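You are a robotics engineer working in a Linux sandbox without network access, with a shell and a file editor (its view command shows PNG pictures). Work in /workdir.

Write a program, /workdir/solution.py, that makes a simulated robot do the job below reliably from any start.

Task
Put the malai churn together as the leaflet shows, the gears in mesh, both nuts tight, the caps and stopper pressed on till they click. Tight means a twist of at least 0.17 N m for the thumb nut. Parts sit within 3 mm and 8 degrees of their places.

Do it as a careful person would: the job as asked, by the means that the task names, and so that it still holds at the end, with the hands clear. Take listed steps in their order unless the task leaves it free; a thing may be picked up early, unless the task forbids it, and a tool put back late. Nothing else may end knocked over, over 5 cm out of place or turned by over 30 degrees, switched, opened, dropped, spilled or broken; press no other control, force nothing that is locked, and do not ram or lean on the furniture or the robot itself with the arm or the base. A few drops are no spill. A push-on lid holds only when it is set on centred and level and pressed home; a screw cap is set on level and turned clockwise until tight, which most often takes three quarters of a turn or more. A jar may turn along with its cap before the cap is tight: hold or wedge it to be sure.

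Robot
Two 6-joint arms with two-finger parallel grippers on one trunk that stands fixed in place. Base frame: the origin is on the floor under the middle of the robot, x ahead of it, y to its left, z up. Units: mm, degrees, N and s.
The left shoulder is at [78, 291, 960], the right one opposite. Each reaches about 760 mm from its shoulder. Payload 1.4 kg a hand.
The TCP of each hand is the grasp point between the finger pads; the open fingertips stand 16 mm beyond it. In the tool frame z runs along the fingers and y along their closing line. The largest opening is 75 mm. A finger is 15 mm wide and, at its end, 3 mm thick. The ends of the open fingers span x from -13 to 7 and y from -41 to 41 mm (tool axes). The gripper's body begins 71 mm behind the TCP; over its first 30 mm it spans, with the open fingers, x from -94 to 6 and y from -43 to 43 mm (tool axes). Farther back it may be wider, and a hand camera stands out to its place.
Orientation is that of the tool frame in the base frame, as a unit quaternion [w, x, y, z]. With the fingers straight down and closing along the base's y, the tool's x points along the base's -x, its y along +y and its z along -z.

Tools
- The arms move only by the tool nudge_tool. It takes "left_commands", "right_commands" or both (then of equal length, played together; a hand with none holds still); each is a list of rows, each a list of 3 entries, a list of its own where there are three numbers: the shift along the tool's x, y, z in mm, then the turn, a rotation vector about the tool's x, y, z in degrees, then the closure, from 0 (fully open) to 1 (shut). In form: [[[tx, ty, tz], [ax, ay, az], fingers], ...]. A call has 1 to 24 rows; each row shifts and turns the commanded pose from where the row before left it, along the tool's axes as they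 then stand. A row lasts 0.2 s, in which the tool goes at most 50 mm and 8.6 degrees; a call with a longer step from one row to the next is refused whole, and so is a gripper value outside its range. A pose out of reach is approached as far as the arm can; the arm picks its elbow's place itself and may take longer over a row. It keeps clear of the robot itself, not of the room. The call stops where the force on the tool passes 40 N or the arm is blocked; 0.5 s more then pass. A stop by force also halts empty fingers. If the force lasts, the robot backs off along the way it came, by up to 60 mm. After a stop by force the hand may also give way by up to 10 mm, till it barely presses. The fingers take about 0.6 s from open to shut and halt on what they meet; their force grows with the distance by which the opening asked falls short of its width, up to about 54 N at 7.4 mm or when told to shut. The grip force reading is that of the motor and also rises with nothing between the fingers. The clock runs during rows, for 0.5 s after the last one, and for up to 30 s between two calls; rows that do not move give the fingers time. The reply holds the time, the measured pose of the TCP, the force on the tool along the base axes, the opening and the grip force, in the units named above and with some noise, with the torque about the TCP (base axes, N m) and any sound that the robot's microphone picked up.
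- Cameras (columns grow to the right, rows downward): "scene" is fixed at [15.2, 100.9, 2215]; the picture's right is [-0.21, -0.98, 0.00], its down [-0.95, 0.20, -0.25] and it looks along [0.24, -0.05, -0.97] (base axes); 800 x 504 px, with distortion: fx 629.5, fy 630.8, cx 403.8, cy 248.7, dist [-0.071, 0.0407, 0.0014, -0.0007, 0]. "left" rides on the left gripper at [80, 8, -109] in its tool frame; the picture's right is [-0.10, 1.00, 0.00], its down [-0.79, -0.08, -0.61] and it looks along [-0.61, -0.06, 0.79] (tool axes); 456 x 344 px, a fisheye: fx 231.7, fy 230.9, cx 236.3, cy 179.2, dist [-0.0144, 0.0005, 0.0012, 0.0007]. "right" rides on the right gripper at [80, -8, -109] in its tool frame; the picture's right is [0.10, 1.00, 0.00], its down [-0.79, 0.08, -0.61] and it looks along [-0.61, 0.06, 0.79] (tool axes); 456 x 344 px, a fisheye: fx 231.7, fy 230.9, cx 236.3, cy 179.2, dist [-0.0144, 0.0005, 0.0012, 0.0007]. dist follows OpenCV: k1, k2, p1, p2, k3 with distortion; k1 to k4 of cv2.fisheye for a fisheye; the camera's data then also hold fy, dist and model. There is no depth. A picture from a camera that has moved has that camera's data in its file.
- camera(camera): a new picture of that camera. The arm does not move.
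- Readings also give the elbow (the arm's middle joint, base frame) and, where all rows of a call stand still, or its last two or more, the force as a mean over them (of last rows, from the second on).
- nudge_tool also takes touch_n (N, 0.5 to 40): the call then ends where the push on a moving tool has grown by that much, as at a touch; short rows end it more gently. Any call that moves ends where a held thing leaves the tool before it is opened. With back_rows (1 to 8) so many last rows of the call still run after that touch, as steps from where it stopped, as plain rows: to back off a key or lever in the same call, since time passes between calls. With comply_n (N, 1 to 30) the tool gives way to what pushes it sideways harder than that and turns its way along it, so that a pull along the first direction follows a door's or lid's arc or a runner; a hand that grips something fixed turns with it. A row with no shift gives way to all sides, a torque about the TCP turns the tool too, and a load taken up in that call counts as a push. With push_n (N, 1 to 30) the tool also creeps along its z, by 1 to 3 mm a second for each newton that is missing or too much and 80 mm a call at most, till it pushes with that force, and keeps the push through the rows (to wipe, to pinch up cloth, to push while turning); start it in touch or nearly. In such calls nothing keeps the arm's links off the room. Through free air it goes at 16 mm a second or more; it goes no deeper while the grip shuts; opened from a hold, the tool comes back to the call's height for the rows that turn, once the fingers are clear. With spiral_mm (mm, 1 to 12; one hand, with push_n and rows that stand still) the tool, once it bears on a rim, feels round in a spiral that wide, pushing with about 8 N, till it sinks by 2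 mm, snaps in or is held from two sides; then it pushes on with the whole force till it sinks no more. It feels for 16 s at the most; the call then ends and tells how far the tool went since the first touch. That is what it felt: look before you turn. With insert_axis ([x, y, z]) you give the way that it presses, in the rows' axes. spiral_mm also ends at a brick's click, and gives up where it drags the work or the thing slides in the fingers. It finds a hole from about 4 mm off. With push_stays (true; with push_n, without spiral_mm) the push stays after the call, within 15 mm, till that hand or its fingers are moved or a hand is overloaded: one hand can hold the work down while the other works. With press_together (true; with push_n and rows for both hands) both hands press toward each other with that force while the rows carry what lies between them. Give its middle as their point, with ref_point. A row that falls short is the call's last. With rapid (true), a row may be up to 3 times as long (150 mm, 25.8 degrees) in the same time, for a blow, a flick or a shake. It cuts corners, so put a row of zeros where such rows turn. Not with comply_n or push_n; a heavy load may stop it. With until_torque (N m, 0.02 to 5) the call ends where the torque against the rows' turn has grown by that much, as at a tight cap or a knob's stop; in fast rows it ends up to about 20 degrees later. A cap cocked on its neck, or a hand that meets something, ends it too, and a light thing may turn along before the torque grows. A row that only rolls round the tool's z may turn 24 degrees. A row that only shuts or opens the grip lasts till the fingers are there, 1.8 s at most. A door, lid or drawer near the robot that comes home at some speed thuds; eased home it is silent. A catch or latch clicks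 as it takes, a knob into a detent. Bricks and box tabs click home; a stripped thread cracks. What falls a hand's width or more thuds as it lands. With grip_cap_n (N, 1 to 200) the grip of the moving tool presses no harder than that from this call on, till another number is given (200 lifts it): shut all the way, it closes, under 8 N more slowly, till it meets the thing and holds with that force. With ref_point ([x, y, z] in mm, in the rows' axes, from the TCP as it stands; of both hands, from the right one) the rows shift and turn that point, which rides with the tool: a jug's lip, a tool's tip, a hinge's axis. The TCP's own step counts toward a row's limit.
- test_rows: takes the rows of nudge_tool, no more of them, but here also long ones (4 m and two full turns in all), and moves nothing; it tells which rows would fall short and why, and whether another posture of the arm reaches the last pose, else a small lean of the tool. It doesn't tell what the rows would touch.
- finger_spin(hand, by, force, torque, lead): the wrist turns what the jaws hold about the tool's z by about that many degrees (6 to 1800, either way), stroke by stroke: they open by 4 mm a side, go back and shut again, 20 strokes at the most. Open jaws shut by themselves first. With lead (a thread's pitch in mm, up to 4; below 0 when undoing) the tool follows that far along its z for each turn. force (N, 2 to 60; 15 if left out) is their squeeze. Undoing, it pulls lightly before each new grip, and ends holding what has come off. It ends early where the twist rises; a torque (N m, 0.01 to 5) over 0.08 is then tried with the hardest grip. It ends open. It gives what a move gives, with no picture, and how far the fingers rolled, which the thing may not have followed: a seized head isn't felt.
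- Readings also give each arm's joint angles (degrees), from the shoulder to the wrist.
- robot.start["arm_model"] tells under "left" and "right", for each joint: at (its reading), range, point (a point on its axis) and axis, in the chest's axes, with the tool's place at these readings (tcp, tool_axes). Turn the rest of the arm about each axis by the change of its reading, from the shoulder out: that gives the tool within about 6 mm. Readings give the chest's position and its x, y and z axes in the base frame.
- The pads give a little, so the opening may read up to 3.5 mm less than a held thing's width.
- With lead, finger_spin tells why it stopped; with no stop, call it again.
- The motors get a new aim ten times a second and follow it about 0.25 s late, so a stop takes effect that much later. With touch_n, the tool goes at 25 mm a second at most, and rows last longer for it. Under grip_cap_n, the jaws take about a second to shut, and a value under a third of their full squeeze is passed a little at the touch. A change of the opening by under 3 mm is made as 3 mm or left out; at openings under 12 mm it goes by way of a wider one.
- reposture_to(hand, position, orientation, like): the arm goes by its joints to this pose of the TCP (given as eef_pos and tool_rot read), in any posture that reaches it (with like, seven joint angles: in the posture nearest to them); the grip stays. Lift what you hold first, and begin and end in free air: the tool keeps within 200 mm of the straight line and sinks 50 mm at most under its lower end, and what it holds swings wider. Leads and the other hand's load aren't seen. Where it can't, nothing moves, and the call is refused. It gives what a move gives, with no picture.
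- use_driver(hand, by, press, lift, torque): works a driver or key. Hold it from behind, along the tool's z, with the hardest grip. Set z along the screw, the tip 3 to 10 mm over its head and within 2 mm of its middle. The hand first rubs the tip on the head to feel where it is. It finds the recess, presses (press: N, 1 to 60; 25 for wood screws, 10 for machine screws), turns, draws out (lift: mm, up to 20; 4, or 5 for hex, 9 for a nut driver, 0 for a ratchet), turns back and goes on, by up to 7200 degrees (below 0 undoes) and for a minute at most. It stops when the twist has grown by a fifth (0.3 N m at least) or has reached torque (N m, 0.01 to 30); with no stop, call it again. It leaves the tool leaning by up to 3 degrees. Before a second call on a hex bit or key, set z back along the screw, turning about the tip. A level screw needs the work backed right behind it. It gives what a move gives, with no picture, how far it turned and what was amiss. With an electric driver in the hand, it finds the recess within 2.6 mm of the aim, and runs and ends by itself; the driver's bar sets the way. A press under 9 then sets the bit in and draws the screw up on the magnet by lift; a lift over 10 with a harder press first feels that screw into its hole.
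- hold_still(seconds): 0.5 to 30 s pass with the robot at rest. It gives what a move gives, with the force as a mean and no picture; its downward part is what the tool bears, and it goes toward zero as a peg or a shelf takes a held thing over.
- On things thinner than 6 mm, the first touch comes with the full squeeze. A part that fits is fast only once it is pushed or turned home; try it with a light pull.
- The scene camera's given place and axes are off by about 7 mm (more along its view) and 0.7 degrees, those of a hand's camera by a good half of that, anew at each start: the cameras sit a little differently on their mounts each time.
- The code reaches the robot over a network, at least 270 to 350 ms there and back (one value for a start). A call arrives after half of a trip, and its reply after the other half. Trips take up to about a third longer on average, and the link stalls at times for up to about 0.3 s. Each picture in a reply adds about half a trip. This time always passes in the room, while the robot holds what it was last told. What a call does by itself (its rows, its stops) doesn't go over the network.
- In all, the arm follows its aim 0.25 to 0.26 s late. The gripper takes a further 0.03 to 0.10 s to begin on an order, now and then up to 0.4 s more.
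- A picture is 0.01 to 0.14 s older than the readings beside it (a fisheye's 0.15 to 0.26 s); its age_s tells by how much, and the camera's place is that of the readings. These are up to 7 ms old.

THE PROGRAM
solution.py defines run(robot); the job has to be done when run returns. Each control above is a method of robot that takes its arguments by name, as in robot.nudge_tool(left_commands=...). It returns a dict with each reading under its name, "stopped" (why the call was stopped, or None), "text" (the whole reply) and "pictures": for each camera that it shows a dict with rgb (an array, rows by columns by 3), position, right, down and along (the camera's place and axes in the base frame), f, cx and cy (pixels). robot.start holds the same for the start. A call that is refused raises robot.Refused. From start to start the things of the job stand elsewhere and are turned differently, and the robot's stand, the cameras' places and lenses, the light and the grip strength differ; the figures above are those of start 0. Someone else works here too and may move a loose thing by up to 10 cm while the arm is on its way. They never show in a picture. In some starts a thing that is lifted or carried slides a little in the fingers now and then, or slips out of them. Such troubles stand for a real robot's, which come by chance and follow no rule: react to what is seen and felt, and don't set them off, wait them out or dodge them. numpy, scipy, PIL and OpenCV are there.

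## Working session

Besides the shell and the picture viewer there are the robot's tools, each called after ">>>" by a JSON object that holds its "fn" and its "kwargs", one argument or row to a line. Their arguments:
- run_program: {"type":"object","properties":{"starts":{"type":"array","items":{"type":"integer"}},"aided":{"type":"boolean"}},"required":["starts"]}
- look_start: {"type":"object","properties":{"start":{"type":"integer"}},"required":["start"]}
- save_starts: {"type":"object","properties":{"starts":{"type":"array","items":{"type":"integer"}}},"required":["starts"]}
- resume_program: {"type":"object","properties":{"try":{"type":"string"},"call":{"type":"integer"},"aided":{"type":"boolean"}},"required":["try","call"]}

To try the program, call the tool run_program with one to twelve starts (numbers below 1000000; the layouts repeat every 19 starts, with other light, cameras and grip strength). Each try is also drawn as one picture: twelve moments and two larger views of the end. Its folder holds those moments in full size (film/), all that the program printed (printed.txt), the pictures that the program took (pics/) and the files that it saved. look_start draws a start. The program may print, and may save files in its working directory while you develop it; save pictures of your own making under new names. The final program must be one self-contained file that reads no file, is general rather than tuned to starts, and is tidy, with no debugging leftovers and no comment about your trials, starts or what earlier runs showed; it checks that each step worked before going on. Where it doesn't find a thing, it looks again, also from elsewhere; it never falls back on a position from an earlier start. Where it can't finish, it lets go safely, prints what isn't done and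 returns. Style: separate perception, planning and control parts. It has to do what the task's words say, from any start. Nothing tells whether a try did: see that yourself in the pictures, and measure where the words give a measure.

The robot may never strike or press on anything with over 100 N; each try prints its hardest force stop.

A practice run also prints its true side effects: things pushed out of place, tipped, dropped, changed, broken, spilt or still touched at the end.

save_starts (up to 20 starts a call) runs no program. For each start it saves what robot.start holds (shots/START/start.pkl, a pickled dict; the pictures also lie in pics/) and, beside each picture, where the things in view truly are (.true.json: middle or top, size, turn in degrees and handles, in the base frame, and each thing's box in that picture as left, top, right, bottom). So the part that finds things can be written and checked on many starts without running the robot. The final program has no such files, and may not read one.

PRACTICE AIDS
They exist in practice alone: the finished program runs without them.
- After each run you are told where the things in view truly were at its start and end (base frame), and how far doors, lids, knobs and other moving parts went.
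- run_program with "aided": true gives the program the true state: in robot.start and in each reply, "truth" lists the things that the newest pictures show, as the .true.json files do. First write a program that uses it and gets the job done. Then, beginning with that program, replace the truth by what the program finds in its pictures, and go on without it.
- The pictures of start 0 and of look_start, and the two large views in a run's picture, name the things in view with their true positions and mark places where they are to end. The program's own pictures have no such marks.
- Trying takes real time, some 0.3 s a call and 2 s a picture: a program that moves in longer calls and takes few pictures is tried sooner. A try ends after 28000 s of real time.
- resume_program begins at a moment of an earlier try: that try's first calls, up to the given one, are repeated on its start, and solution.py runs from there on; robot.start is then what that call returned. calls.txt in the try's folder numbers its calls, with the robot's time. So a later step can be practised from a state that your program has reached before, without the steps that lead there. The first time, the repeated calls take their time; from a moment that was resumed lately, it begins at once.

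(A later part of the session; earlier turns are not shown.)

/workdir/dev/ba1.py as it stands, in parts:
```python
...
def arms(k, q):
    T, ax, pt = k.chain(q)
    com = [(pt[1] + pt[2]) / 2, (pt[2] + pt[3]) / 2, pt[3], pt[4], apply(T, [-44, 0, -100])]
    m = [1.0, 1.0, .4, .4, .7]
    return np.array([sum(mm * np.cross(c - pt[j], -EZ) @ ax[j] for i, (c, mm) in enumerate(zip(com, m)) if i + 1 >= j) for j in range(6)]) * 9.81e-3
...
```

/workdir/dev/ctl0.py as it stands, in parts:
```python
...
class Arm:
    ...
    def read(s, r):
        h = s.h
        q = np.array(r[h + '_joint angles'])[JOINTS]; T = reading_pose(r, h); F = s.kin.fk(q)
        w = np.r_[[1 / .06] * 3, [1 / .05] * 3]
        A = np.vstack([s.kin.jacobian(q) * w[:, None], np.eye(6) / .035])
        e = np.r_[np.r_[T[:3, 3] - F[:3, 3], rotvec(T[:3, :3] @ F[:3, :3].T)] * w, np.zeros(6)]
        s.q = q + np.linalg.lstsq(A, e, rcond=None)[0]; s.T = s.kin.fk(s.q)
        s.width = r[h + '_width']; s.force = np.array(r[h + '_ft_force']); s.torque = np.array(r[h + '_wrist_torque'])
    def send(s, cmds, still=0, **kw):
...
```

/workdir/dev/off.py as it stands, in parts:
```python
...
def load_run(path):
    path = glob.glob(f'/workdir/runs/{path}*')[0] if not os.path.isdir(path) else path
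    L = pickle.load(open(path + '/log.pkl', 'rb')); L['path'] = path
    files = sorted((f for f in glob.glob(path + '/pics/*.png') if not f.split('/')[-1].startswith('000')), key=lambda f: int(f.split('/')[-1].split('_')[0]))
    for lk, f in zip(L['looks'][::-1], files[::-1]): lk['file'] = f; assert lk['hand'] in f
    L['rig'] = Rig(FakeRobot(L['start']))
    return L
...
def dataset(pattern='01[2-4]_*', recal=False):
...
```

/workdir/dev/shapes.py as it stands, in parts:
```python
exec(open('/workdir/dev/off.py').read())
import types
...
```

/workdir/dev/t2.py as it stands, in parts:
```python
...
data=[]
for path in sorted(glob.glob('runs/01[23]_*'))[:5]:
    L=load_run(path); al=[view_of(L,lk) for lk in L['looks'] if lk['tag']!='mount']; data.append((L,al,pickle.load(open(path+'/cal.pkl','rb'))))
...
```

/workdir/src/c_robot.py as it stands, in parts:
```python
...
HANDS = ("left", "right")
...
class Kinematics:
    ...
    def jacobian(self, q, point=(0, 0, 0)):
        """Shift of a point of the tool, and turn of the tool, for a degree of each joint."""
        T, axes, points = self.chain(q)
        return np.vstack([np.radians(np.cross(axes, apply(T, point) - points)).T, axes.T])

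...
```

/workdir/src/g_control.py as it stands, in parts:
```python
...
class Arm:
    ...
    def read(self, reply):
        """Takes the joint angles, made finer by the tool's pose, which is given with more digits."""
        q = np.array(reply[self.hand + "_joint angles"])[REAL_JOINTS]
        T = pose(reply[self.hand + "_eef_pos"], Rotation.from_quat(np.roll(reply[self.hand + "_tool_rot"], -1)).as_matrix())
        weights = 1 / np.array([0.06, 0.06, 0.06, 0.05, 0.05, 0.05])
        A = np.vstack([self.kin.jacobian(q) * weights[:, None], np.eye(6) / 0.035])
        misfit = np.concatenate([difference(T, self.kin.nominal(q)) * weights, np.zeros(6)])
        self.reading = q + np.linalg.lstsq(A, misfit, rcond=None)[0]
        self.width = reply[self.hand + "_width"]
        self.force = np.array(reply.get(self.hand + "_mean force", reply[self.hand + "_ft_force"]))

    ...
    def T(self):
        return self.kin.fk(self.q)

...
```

View /workdir/tmp/a.png

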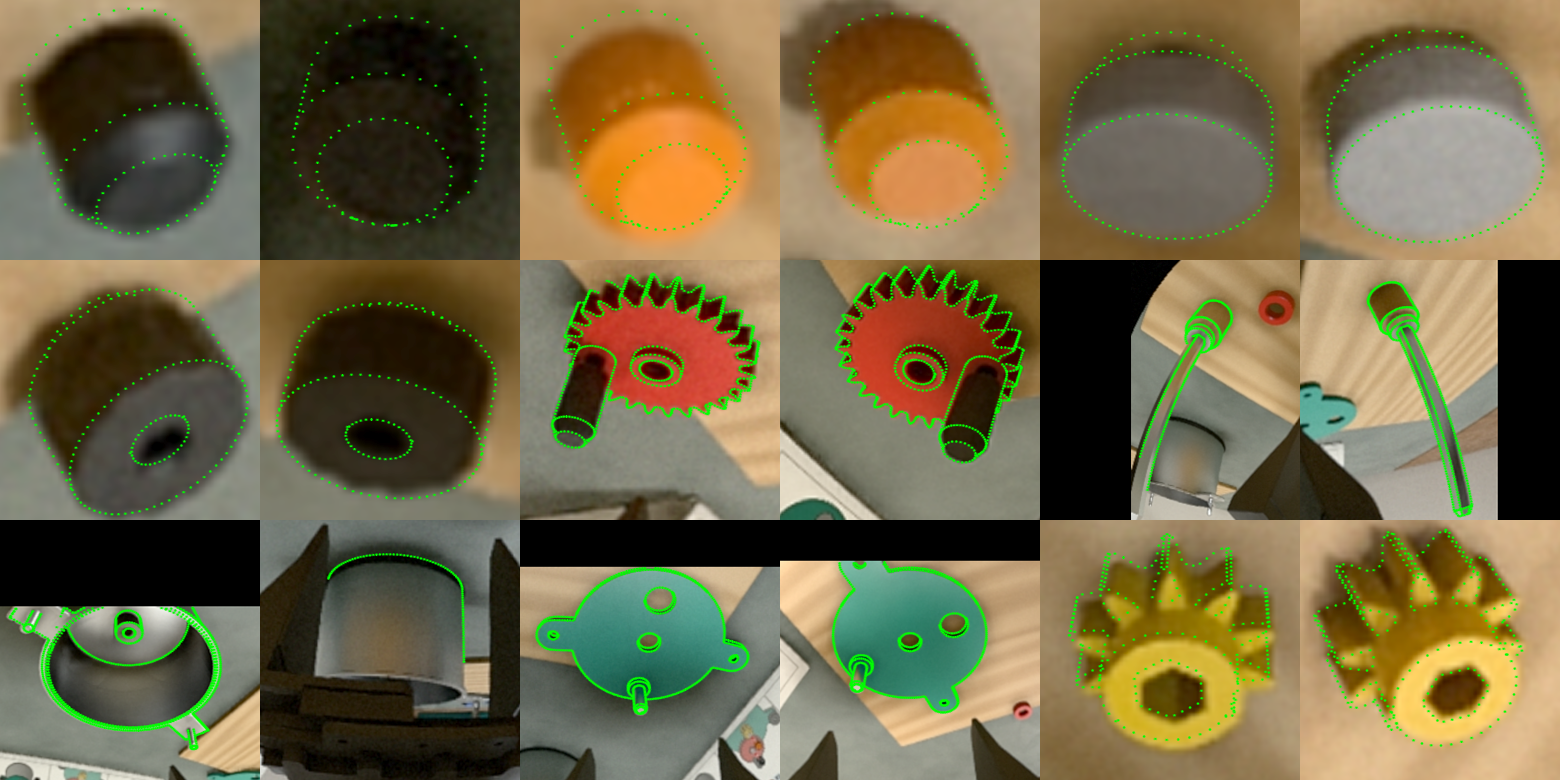

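```bash
cd /workdir
python3 - <<'EOF'
exec(open('/workdir/dev/off.py').read())
R=[]
for path in sorted(glob.glob('runs/01[23]_*')):
    L=load_run(path)
    for lk in L['looks']:
        r=L['calls'][lk['call']-2][2]; h=lk['hand']; arm=L['rig'].arms[HANDS.index(h)]
        if h+'_ft_force' not in r: continue
        J=arm.kin.jacobian(lk['q']); J[:3]=np.degrees(J[:3])/1000
        tau=J.T@np.r_[r[h+'_ft_force'],r[h+'_wrist_torque']]; tau3=J[:3].T@np.array(r[h+'_ft_force']); tw=J[3:].T@np.array(r[h+'_wrist_torque'])
        R.append(np.r_[lk['strain'],tau,tau3,tw])
R=np.array(R)
for name,o in(('full',6),('force',12),('torque',18)):
  for j in range(6):
    F=np.c_[np.radians(R[:,:6]),np.ones(len(R))]; c=np.linalg.lstsq(F,R[:,o+j],rcond=None)[0]; print(name,j,c,(R[:,o+j]-F@c).std().round(3))
EOF
```

```text
full 0 [-33.8   -0.04   0.58  -0.25   3.29  -5.75   0.01] 0.331
full 1 [  9.27  -8.39 -43.27   3.87  -1.07  -0.42   0.08] 0.432
full 2 [ 10.48  27.81 -76.25   2.25  -0.97  -0.95   0.03] 0.621
full 3 [  9.79  29.67 -42.68  -0.81  -1.68   0.12   0.08] 0.467
full 4 [15.62  0.02  0.12 -0.08 -4.49  2.61 -0.01] 0.127
full 5 [-0.66 -0.31 -0.89 -0.92 -2.08 -5.85 -0.  ] 0.169
force 0 [-33.52  -0.01   0.5   -0.15   2.43 -10.17   0.01] 0.336
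force 1 [  9.28  -8.49 -43.17   8.52  -0.82  -0.63   0.07] 0.44
force 2 [ 10.49  27.71 -76.14   6.91  -0.71  -1.15   0.02] 0.634
force 3 [  9.8   29.57 -42.58   3.84  -1.42  -0.08   0.07] 0.478
force 4 [15.26  0.06  0.22 -0.07  0.38  2.6  -0.01] 0.13
force 5 [-1.   -0.36 -0.85 -0.95 -2.1  -1.52 -0.  ] 0.179
torque 0 [-0.28 -0.03  0.08 -0.1   0.86  4.42 -0.  ] 0.028
torque 1 [-0.01  0.1  -0.11 -4.66 -0.26  0.2   0.  ] 0.032
torque 2 [-0.01  0.1  -0.11 -4.66 -0.26  0.2   0.  ] 0.032
torque 3 [-0.01  0.1  -0.11 -4.66 -0.26  0.2   0.  ] 0.032
torque 4 [ 0.35 -0.04 -0.1  -0.01 -4.87  0.01 -0.  ] 0.024
torque 5 [ 0.34  0.04 -0.03  0.04  0.01 -4.34  0.  ] 0.035
```

```bash
cd /workdir && ls -la . src dev && wc -l src/* dev/* && cat build.sh && cat src/a_geometry.py src/b_things.py src/c_robot.py
```

```text
.:
total 96
drwxr-xr-x 10 agent agent  4096 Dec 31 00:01 .
drwxr-xr-x 22 root  root   4096 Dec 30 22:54 ..
drwxr-xr-x  2 agent agent  4096 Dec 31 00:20 __pycache__
-rwxr-xr-x  1 agent agent   248 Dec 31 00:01 build.sh
drwxr-xr-x  2 agent agent  4096 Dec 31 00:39 dev
drwxr-xr-x  2 agent agent  4096 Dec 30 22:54 pics
drwxr-xr-x 33 agent agent  4096 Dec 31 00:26 runs
drwxr-xr-x 21 agent agent  4096 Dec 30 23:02 shots
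-rw-r--r--  1 agent agent 45961 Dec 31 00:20 solution.py
drwxr-xr-x  2 agent agent  4096 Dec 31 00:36 src
drwxr-xr-x  3 agent agent  4096 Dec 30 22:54 start0
drwxr-xr-x  2 agent agent  4096 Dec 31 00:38 tmp

dev:
total 136
drwxr-xr-x  2 agent agent 4096 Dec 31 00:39 .
drwxr-xr-x 10 agent agent 4096 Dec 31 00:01 ..
-rw-r--r--  1 agent agent 2501 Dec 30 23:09 a2.py
-rw-r--r--  1 agent agent  773 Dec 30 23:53 a4.py
-rw-r--r--  1 agent agent  385 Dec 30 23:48 a5.py
-rw-r--r--  1 agent agent  722 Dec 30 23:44 a6.py
-rw-r--r--  1 agent agent 1146 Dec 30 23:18 ba0.py
-rw-r--r--  1 agent agent 6332 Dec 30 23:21 ba1.py
-rw-r--r--  1 agent agent 1651 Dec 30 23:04 base0.py
-rw-r--r--  1 agent agent 3635 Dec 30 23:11 ctl0.py
-rw-r--r--  1 agent agent 9791 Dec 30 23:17 edge.py
-rw-r--r--  1 agent agent 4317 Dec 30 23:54 fin.py
-rw-r--r--  1 agent agent 1931 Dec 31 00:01 harness.py
-rw-r--r--  1 agent agent 3446 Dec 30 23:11 kin.py
-rw-r--r--  1 agent agent 2495 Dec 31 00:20 m1.py
-rw-r--r--  1 agent agent 4801 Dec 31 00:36 off.py
-rw-r--r--  1 agent agent 1287 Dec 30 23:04 p1.py
-rw-r--r--  1 agent agent 1921 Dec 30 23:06 p2.py
-rw-r--r--  1 agent agent 1836 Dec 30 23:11 p3.py
-rw-r--r--  1 agent agent 1481 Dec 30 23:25 p4.py
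-rw-r--r--  1 agent agent  880 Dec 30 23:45 p5.py
-rw-r--r--  1 agent agent 1918 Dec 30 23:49 p6.py
-rw-r--r--  1 agent agent 1576 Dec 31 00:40 s1.py
-rw-r--r--  1 agent agent 5753 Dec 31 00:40 shapes.py
-rw-r--r--  1 agent agent 1158 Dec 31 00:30 t1.py
-rw-r--r--  1 agent agent 1134 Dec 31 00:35 t2.py
-rw-r--r--  1 agent agent 1766 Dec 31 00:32 t3.py
-rw-r--r--  1 agent agent 3180 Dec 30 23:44 util.py

src:
total 68
drwxr-xr-x  2 agent agent  4096 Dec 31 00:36 .
drwxr-xr-x 10 agent agent  4096 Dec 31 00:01 ..
-rw-r--r--  1 agent agent  9084 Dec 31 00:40 a_geometry.py
-rw-r--r--  1 agent agent   561 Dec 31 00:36 b_things.py
-rw-r--r--  1 agent agent  7401 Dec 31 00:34 c_robot.py
-rw-r--r--  1 agent agent 12667 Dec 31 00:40 d_perception.py
-rw-r--r--  1 agent agent  2529 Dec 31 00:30 e_survey.py
-rw-r--r--  1 agent agent  5336 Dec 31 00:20 f_planning.py
-rw-r--r--  1 agent agent  6888 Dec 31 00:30 g_control.py
   237 src/a_geometry.py
    11 src/b_things.py
   143 src/c_robot.py
   246 src/d_perception.py
    52 src/e_survey.py
   107 src/f_planning.py
   155 src/g_control.py
    59 dev/a2.py
    14 dev/a4.py
     8 dev/a5.py
    14 dev/a6.py
    17 dev/ba0.py
    95 dev/ba1.py
    38 dev/base0.py
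    67 dev/ctl0.py
   182 dev/edge.py
    67 dev/fin.py
    39 dev/harness.py
    79 dev/kin.py
    41 dev/m1.py
    77 dev/off.py
    24 dev/p1.py
    43 dev/p2.py
    37 dev/p3.py
    30 dev/p4.py
    15 dev/p5.py
    31 dev/p6.py
    24 dev/s1.py
    57 dev/shapes.py
    24 dev/t1.py
    17 dev/t2.py
    28 dev/t3.py
    47 dev/util.py
  2125 total
#!/bin/sh
# build.sh            -> final program;  build.sh dev/x.py -> dev program with harness
cd /workdir
if [ -z "$1" ]; then cat src/*.py > solution.py; else cat src/*.py "$@" dev/harness.py > solution.py; fi
python3 -m py_compile solution.py
"""Puts the malai churn together with two arms, guided by the hand cameras.

Parts of this file: geometry, models (the things and the robot), perception, planning, control, the job.
Units: mm, degrees, N. Poses are 4 x 4 matrices in the base frame unless said otherwise.
"""
import itertools
import math

import cv2
import numpy as np
from scipy.linalg import block_diag
from scipy.spatial.distance import cdist
from scipy.spatial.transform import Rotation

# ======================================================================================================
# Geometry
# ======================================================================================================

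EX, EY, EZ = np.eye(3)
DOWN = np.diag([-1.0, 1.0, -1.0])


def unit(v):
    v = np.asarray(v, float)
    return v / np.maximum(np.linalg.norm(v, axis=-1, keepdims=True), 1e-12)


def wrap(angle, period=360.0):
    return (angle + period / 2) % period - period / 2


def heading(v):
    return math.degrees(math.atan2(v[1], v[0]))


def angle_between(a, b):
    return math.degrees(math.acos(np.clip(unit(a) @ unit(b), -1, 1)))


def rot(v):
    return cv2.Rodrigues(np.radians(np.asarray(v, float)))[0]


def rotvec(R):
    return np.degrees(cv2.Rodrigues(np.ascontiguousarray(R))[0].ravel())


def swing(a, b):
    """The smallest rotation that takes direction a to direction b."""
    axis = np.cross(a, b)
    if np.linalg.norm(axis) < 1e-9:
        axis = np.cross(a, [0.6, 0.8, 0.0])
    return rot(unit(axis) * angle_between(a, b))


def pose(p=(0, 0, 0), R=None):
    T = np.eye(4)
    T[:3, 3] = p
    if R is not None:
        T[:3, :3] = R
    return T


def upright(p, yaw=0.0):
    return pose(p, rot(EZ * yaw))


def inv(T):
    return pose(-T[:3, :3].T @ T[:3, 3], T[:3, :3].T)


def apply(T, P):
    return np.asarray(P, float) @ T[:3, :3].T + T[:3, 3]


def shifted(T, d):
    return pose(T[:3, 3] + d, T[:3, :3])


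def nudged(T, x):
    """T shifted by x[:3] and turned about its own origin by x[3:], both along the outer axes."""
    return pose(T[:3, 3] + x[:3], rot(x[3:]) @ T[:3, :3])


def difference(T, origin):
    """The x for which nudged(origin, x) is T."""
    return np.concatenate([T[:3, 3] - origin[:3, 3], rotvec(T[:3, :3] @ origin[:3, :3].T)])


def tilt(T):
    return angle_between(T[:3, 2], EZ)


def circle(r, x=0.0, y=0.0, n=36):
    a = np.arange(n) * 2 * np.pi / n
    return np.c_[x + r * np.cos(a), y + r * np.sin(a)]


def hexagon(flats):
    return circle(flats / math.sqrt(3), n=6)


def rectangle(x0, x1, y0, y1):
    return np.array([[x1, y1], [x0, y1], [x0, y0], [x1, y0]], float)


def toothed(teeth, profile):
    """An outline that repeats profile, a list of (share of the pitch, radius)."""
    share, r = np.array(profile).T
    a = (np.arange(teeth)[:, None] + share) * 2 * np.pi / teeth
    return np.c_[(r * np.cos(a)).ravel(), (r * np.sin(a)).ravel()]


def eared(r, reach, half, rounded=False, n=30):
    """The outline of a disc with two opposite tabs along x."""
    a = np.linspace(1, -1, n + 1) * (math.asin(half / r) - np.pi / 2) + np.pi / 2
    end = np.linspace(-np.pi / 2, np.pi / 2, 13)
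    tab = np.c_[reach - half + half * np.cos(end), half * np.sin(end)] if rounded else [[reach, -half], [reach, half]]
    side = np.vstack([tab, np.c_[r * np.cos(a), r * np.sin(a)]])
    return np.vstack([side, -side])


def prism(z0, z1, outline, *holes, top=None):
    """A slice of a solid; with top, its outline tapers to that one on the way up."""
    return z0, z1, [(outline, outline if top is None else top)] + [(h[::-1], h[::-1]) for h in holes]


class Solid:
    """A union of prisms, kept as points along its edges and as a stack of distance maps."""

    def __init__(self, *prisms, spacing=1.2, cell=0.25):
        self.prisms, self.cell = prisms, cell
        self.sample_edges(spacing)
        self.low, self.high = self.points.min(0) - 1, self.points.max(0) + 1
        self.middle = (self.low + self.high) / 2
        self.radius = np.linalg.norm(self.points - self.middle, axis=1).max()
        self.rasterise()
        self.find_exposed_edges()

    def sample_edges(self, spacing):
        rows = []
        for z0, z1, loops in self.prisms:
            for low, high in loops:
                A, B = np.c_[low, np.full(len(low), z0)], np.c_[high, np.full(len(low), z1)]
                side = unit(np.cross(np.roll(A, -1, 0) - A, B - A))
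                flat = np.tile(EZ, (len(A), 1))
                for a, b, other in ((A, np.roll(A, -1, 0), -flat), (B, np.roll(B, -1, 0), flat),
                                    (A, B, np.roll(side, 1, 0))):
                    length = np.linalg.norm(b - a, axis=1)
                    count = np.maximum(1, np.round(length / spacing + 0.013)).astype(int)
                    i = np.repeat(np.arange(len(a)), count)
                    t = (np.arange(len(i)) - (np.cumsum(count) - count)[i] + 0.5) / count[i]
                    rows.append(np.c_[a[i] + (b - a)[i] * t[:, None], unit(b - a)[i], side[i], other[i],
                                      (length / count)[i]])
        rows = np.vstack(rows)
        self.points, self.tangents, self.n1, self.n2 = (rows[:, i:i + 3].copy() for i in (0, 3, 6, 9))
        self.lengths = rows[:, 12]

    def rasterise(self):
        self.levels = np.unique([z for p in self.prisms for z in p[:2]])
        self.corner = self.low[:2] - 2 * self.cell
        size = np.ceil((self.high - self.low)[:2] / self.cell).astype(int) + 5
        self.volume = np.zeros((len(self.levels) + 1, size[1], size[0]), bool)
        for z0, z1, loops in self.prisms:
            outlines = [np.round((top - self.corner) / self.cell * 16).astype(np.int32) for _, top in loops]
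            mask = cv2.fillPoly(np.zeros(size[::-1], np.uint8), outlines, 1, shift=4)
            self.volume[np.searchsorted(self.levels, z0) + 1:np.searchsorted(self.levels, z1) + 1] |= mask > 0
        reach = lambda mask: cv2.distanceTransform(mask.astype(np.uint8), cv2.DIST_L2, 5)
        self.maps = np.array([reach(~mask) - reach(mask) for mask in self.volume[1:-1]]) * self.cell

    def find_exposed_edges(self):
        self.sharp = (self.n1 * self.n2).sum(1) < 0.85
        probe = lambda a, b: self.contains(self.points + 2 * self.cell * (a * self.n1 + b * self.n2))
        corner, beside, below = probe(1, 1), probe(1, -1), probe(-1, 1)
        level = np.abs(self.tangents[:, 2]) < 1e-6
        standing = self.sharp & corner & ~beside & level
        self.exposed = standing | ~(corner | self.sharp & (beside | below))
        self.n2[standing] *= -1
        self.outward = unit(self.n1 + self.n2)
        self.concave = standing | self.sharp & ~level & (np.cross(self.n2, self.n1)[:, 2] < 0)

    def cells(self, P):
        at = (P[..., :2] - self.corner) / self.cell
        held = np.clip(at, 0, np.array(self.volume.shape[:0:-1]) - 1)
        return np.rint(held[..., 1]).astype(int), np.rint(held[..., 0]).astype(int), (at - held) * self.cell

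    def contains(self, P):
        row, column, _ = self.cells(P)
        return self.volume[np.searchsorted(self.levels, P[..., 2]), row, column]

    def distance(self, P):
        """Signed distance of each point from the solid."""
        row, column, beyond = self.cells(P)
        flat, beyond = self.maps[:, row, column], np.linalg.norm(beyond, axis=1)
        flat = np.where(beyond > 0, np.hypot(flat, beyond), flat)
        height = np.maximum(self.levels[:-1, None] - P[:, 2], P[:, 2] - self.levels[1:, None])
        return (np.hypot(np.maximum(flat, 0), np.maximum(height, 0)) + np.minimum(np.maximum(flat, height), 0)).min(0)

    def hides(self, P, eye):
        """Which of the points have some of the solid between them and the eye."""
        d = eye - P
        d = np.where(np.abs(d) < 1e-9, 1e-9, d)
        a, b = (self.low - P) / d, (self.high - P) / d
        near, far = np.minimum(a, b).max(1).clip(0, 1), np.maximum(a, b).min(1).clip(0, 1)
        hit = far > near
        if hit.any():
            steps = int(((far - near) * np.linalg.norm(d, axis=1))[hit].max() / 1.5) + 3
            t = near[hit, None] + (far - near)[hit, None] * np.linspace(0, 1, steps)
            hit[hit] = self.contains(P[hit, None] + t[..., None] * d[hit, None]).any(1)
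        return hit

    def visible(self, eye):
        """Indices of the edge points seen from the eye, and which of them lie on an occluding edge."""
        d = eye - self.points
        f1, f2 = (d * self.n1).sum(1) > 0, (d * self.n2).sum(1) > 0
        i = np.flatnonzero(((f1 != f2) & ~self.concave | self.sharp & f1 & f2) & self.exposed)
        i = i[~self.hides(self.points[i] + 2 * self.cell * self.outward[i], eye)]
        return i, f1[i] != f2[i]


class Body:
    """A solid at a pose."""

    def __init__(self, name, solid, T):
        self.name, self.solid, self.T = name, solid, T

    @property
    def middle(self):
        return apply(self.T, self.solid.middle)

    def at(self, T):
        return Body(self.name, self.solid, T)

    def distance(self, P):
        return self.solid.distance(apply(inv(self.T), P))


# ======================================================================================================
# Models: the things
# ======================================================================================================

TABLE = 740.0
BOARD_TOP = 750.0
SLAB = Solid(prism(845, 897, rectangle(-80, 164, -428, 428)), spacing=20, cell=2)
BOARD = Solid(prism(0, 9.8, rectangle(-139.1, 139.1, -124.1, 124.1)), spacing=4, cell=1)
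LEAFLET = Solid(*[prism(z, z + 45, rectangle(0.3 * z - 5, 200, -220, 220)) for z in range(0, 270, 45)], spacing=30, cell=3)


# ======================================================================================================
# Models: the robot
# ======================================================================================================

HANDS = ("left", "right")
REAL_JOINTS = [0, 1, 3, 4, 5, 6]
SQUARE = np.array([0.0, 0.0, 90.0, 90.0, 90.0, 0.0])  # the posture in which all axes lie along the base's
OPEN = 75.0
TIP = 16.0

# A finger, level by level from its tip: z, far x, near x, inner y and outer y (y from the pad).
FINGER = np.array([
    [16, -5.5, 5.6, 0.0, 2.9], [12, -9.4, 6.0, 0.0, 3.5], [6, -14.3, 5.9, 0.0, 4.6], [-2, -21.5, 5.8, 0.2, 6.1],
    [-12, -30.6, 6.0, 0.8, 7.7], [-22, -39.0, 6.0, 1.3, 11.8], [-32, -48.4, 6.0, 2.0, 16.0],
    [-42, -58.4, 6.0, 2.8, 20.3], [-50, -74.0, 6.0, 3.0, 23.2], [-56, -92.0, 6.0, 3.0, 24.5],
    [-80, -92.0, 6.0, 3.0, 28.0]])


def finger_balls():
    balls, z = [], TIP - 1.3
    while z > -66:
        far, near, inner, outer = (np.interp(-z, -FINGER[:, 0], FINGER[:, k]) for k in range(1, 5))
        r = (outer - inner) / 2
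        count = math.ceil((near - far - 2 * r) / (1.3 * r)) + 1
        balls += [[x, inner + r, z, 1.15 * r] for x in np.linspace(far + r, near - r, count)]
        z -= 1.3 * r
    return np.array(balls)


FINGER_BALLS = finger_balls()
PALM_BALLS = np.array([[x, y, -88, 20] for x in (-80, -56, -32, -8) for y in (-30, -10, 10, 30)]
                      + [[-44, 0, z, 36] for z in (-110, -140, -170)]
                      + [[x, 0, -118, 18] for x in (0, 20, 40, 60)] + [[80, 0, -116, 28]], float)


def hand_balls(width):
    """Balls (x, y, z, radius) that cover the hand, in the tool frame."""
    finger = FINGER_BALLS + [0, width / 2, 0, 0]
    return np.vstack([finger, finger * [1, -1, 1, 1], PALM_BALLS])


def carried(T, balls):
    return np.c_[apply(T, balls[:, :3]), balls[:, 3]]


class Kinematics:
    """One arm. Its errors: six joint offsets, four joints' give under gravity, its foot's pose, its hand's length."""

    USUAL_ERRORS = np.array([0, 0.1, 0.15, 0, 0, 0, 0.06, -0.12, 0.32, 0.1, -2.5, -0.5, -3.4, 0, -0.95, 0, -3.0])
    ERROR_SPREAD = np.array([0.7, 0.6, 0.5, 2.6, 2.4, 2.6, 0.02, 0.04, 0.08, 0.1, 14, 5, 4, 0.2, 0.3, 0.1, 1.0])
    ZEROED_AT = np.array([0.0, 30.0, 95.0, 54.0, 90.0, 0.0])  # in this posture the TCP is read almost truly
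    MASSES = np.array([1.0, 1.0, 0.4, 0.4, 0.7])

    def __init__(self, model, chest):
        self.limits = np.array(model["range"])[REAL_JOINTS]
        self.zero = np.array(model["at"])[REAL_JOINTS]
        self.axes = unit(np.array(model["axis"])[REAL_JOINTS])
        self.points = np.array(model["point"])[REAL_JOINTS] + chest
        self.tool = pose(model["tcp"] + chest, Rotation.from_matrix(np.array(model["tool_axes"]).T).as_matrix())
        self.tool, axes, self.points = self.chain(SQUARE)
        self.axes, self.zero = np.round(axes), SQUARE
        self.foot = self.points[0]
        self.wrist = np.array([self.points[5, 0], self.foot[1], self.points[4, 2]])
        self.errors = self.USUAL_ERRORS.copy()
        slopes = self.slopes(self.ZEROED_AT, np.eye(4))[:3]
        self.weight = np.diag(self.ERROR_SPREAD ** -2.0) + slopes.T @ slopes / 1.2 ** 2

    def chain(self, q):
        """The tool's pose as the robot reads it, and each joint's axis and a point on it."""
        R, p = np.eye(3), np.zeros(3)
        axes, points = np.empty((6, 3)), np.empty((6, 3))
        for j, angle in enumerate(q - self.zero):
            axes[j], points[j] = R @ self.axes[j], R @ self.points[j] + p
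            R = R @ rot(self.axes[j] * angle)
            p = points[j] - R @ self.points[j]
        return pose(p, R) @ self.tool, axes, points

    def nominal(self, q):
        return self.chain(q)[0]

    def jacobian(self, q, point=(0, 0, 0)):
        """Shift of a point of the tool, and turn of the tool, for a degree of each joint."""
        T, axes, points = self.chain(q)
        return np.vstack([np.radians(np.cross(axes, apply(T, point) - points)).T, axes.T])

    def gravity(self, q):
        """The torque of the arm's own weight about each joint, in N m."""
        T, axes, p = self.chain(q)
        centres = np.array([(p[1] + p[2]) / 2, (p[2] + p[3]) / 2, p[3], p[4], apply(T, [-44, 0, -100])])
        beyond = np.triu(np.ones((6, 5)), -1) * self.MASSES
        arm = beyond @ centres - beyond.sum(1)[:, None] * p
        return (arm[:, 0] * axes[:, 1] - arm[:, 1] * axes[:, 0]) * 9.81e-3

    def deviation(self, load, errors):
        return errors[:6] + np.concatenate([[0], errors[6:10], [0]]) * load

    def footing(self, errors):
        return nudged(pose(self.foot), errors[10:16]) @ pose(-self.foot)

    def fk(self, q, errors=None, load=None):
        """Where the tool truly is at these joint readings."""
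        errors = self.errors if errors is None else errors
        load = self.gravity(q) if load is None else load
        return self.footing(errors) @ self.nominal(q + self.deviation(load, errors)) @ pose(EZ * errors[16])

    def slopes(self, q, frame):
        """How a frame on the tool moves for a unit of each of the errors."""
        load = self.gravity(q)
        at = self.fk(q, load=load) @ frame
        moved = [self.fk(q, self.errors + 0.05 * e, load) @ frame for e in np.eye(len(self.errors))]
        return np.array([difference(T, at) for T in moved]).T / 0.05

    def ik(self, T, margin=5.0):
        """The joint readings that truly bring the tool to T, or None."""
        M = inv(self.footing(self.errors)) @ T @ inv(self.tool @ pose(EZ * self.errors[16]))
        w = apply(M, self.wrist) - self.foot
        azimuth = math.atan2(w[1], w[0])
        R = rot(-EZ * math.degrees(azimuth)) @ M[:3, :3]
        pitch, side, roll = math.atan2(R[0, 2], R[2, 2]), -math.asin(R[1, 2]), math.atan2(R[1, 0], R[1, 1])
        flat = lambda v: complex(v[0], -v[2])
        upper, fore = flat(self.points[2] - self.points[1]), flat(self.points[3] - self.points[2])
        span = (complex(math.hypot(w[0], w[1]), -w[2]) - flat(self.points[1] - self.foot)
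                - flat(self.wrist - self.points[3]) * np.exp(1j * pitch))
        stretch = (abs(span) ** 2 - abs(upper) ** 2 - abs(fore) ** 2) / (2 * abs(upper) * abs(fore))
        if abs(stretch) > math.cos(math.radians(15 + 3 * margin)):
            return None
        elbow = math.acos(stretch) - np.angle(fore / upper)
        shoulder = np.angle(span / (upper + fore * np.exp(1j * elbow)))
        turns = np.degrees([azimuth, shoulder, elbow, pitch - shoulder - elbow, side, roll])
        q = SQUARE + self.axes.sum(1) * wrap(turns)
        q = q - self.deviation(self.gravity(q), self.errors)
        return q if np.all((q > self.limits[:, 0] + margin) & (q < self.limits[:, 1] - margin)) else None

    def link_balls(self, q):
        """Balls (x, y, z, radius) that cover the arm from its foot to the elbow, and from there to the wrist."""
        _, axes, p = self.chain(q + self.errors[:6])
        wrist = p[4] + axes[4] * ((p[5] - p[4]) @ axes[4])
        upper = [[*p[0], 60]] + [[*(p[1] + (p[2] - p[1]) * t), 55] for t in (0, 0.2, 0.4, 0.6)]
        fore = [[*(p[2] + (p[3] - p[2]) * t), 55] for t in (0, 0.25, 0.5, 0.75, 1)]
        fore += [[*wrist, 42], [*(p[4] + 35 * axes[4]), 48], [*((p[3] + p[4]) / 2), 48]]
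        return [carried(self.footing(self.errors), np.array(balls)) for balls in (upper, fore)]
```

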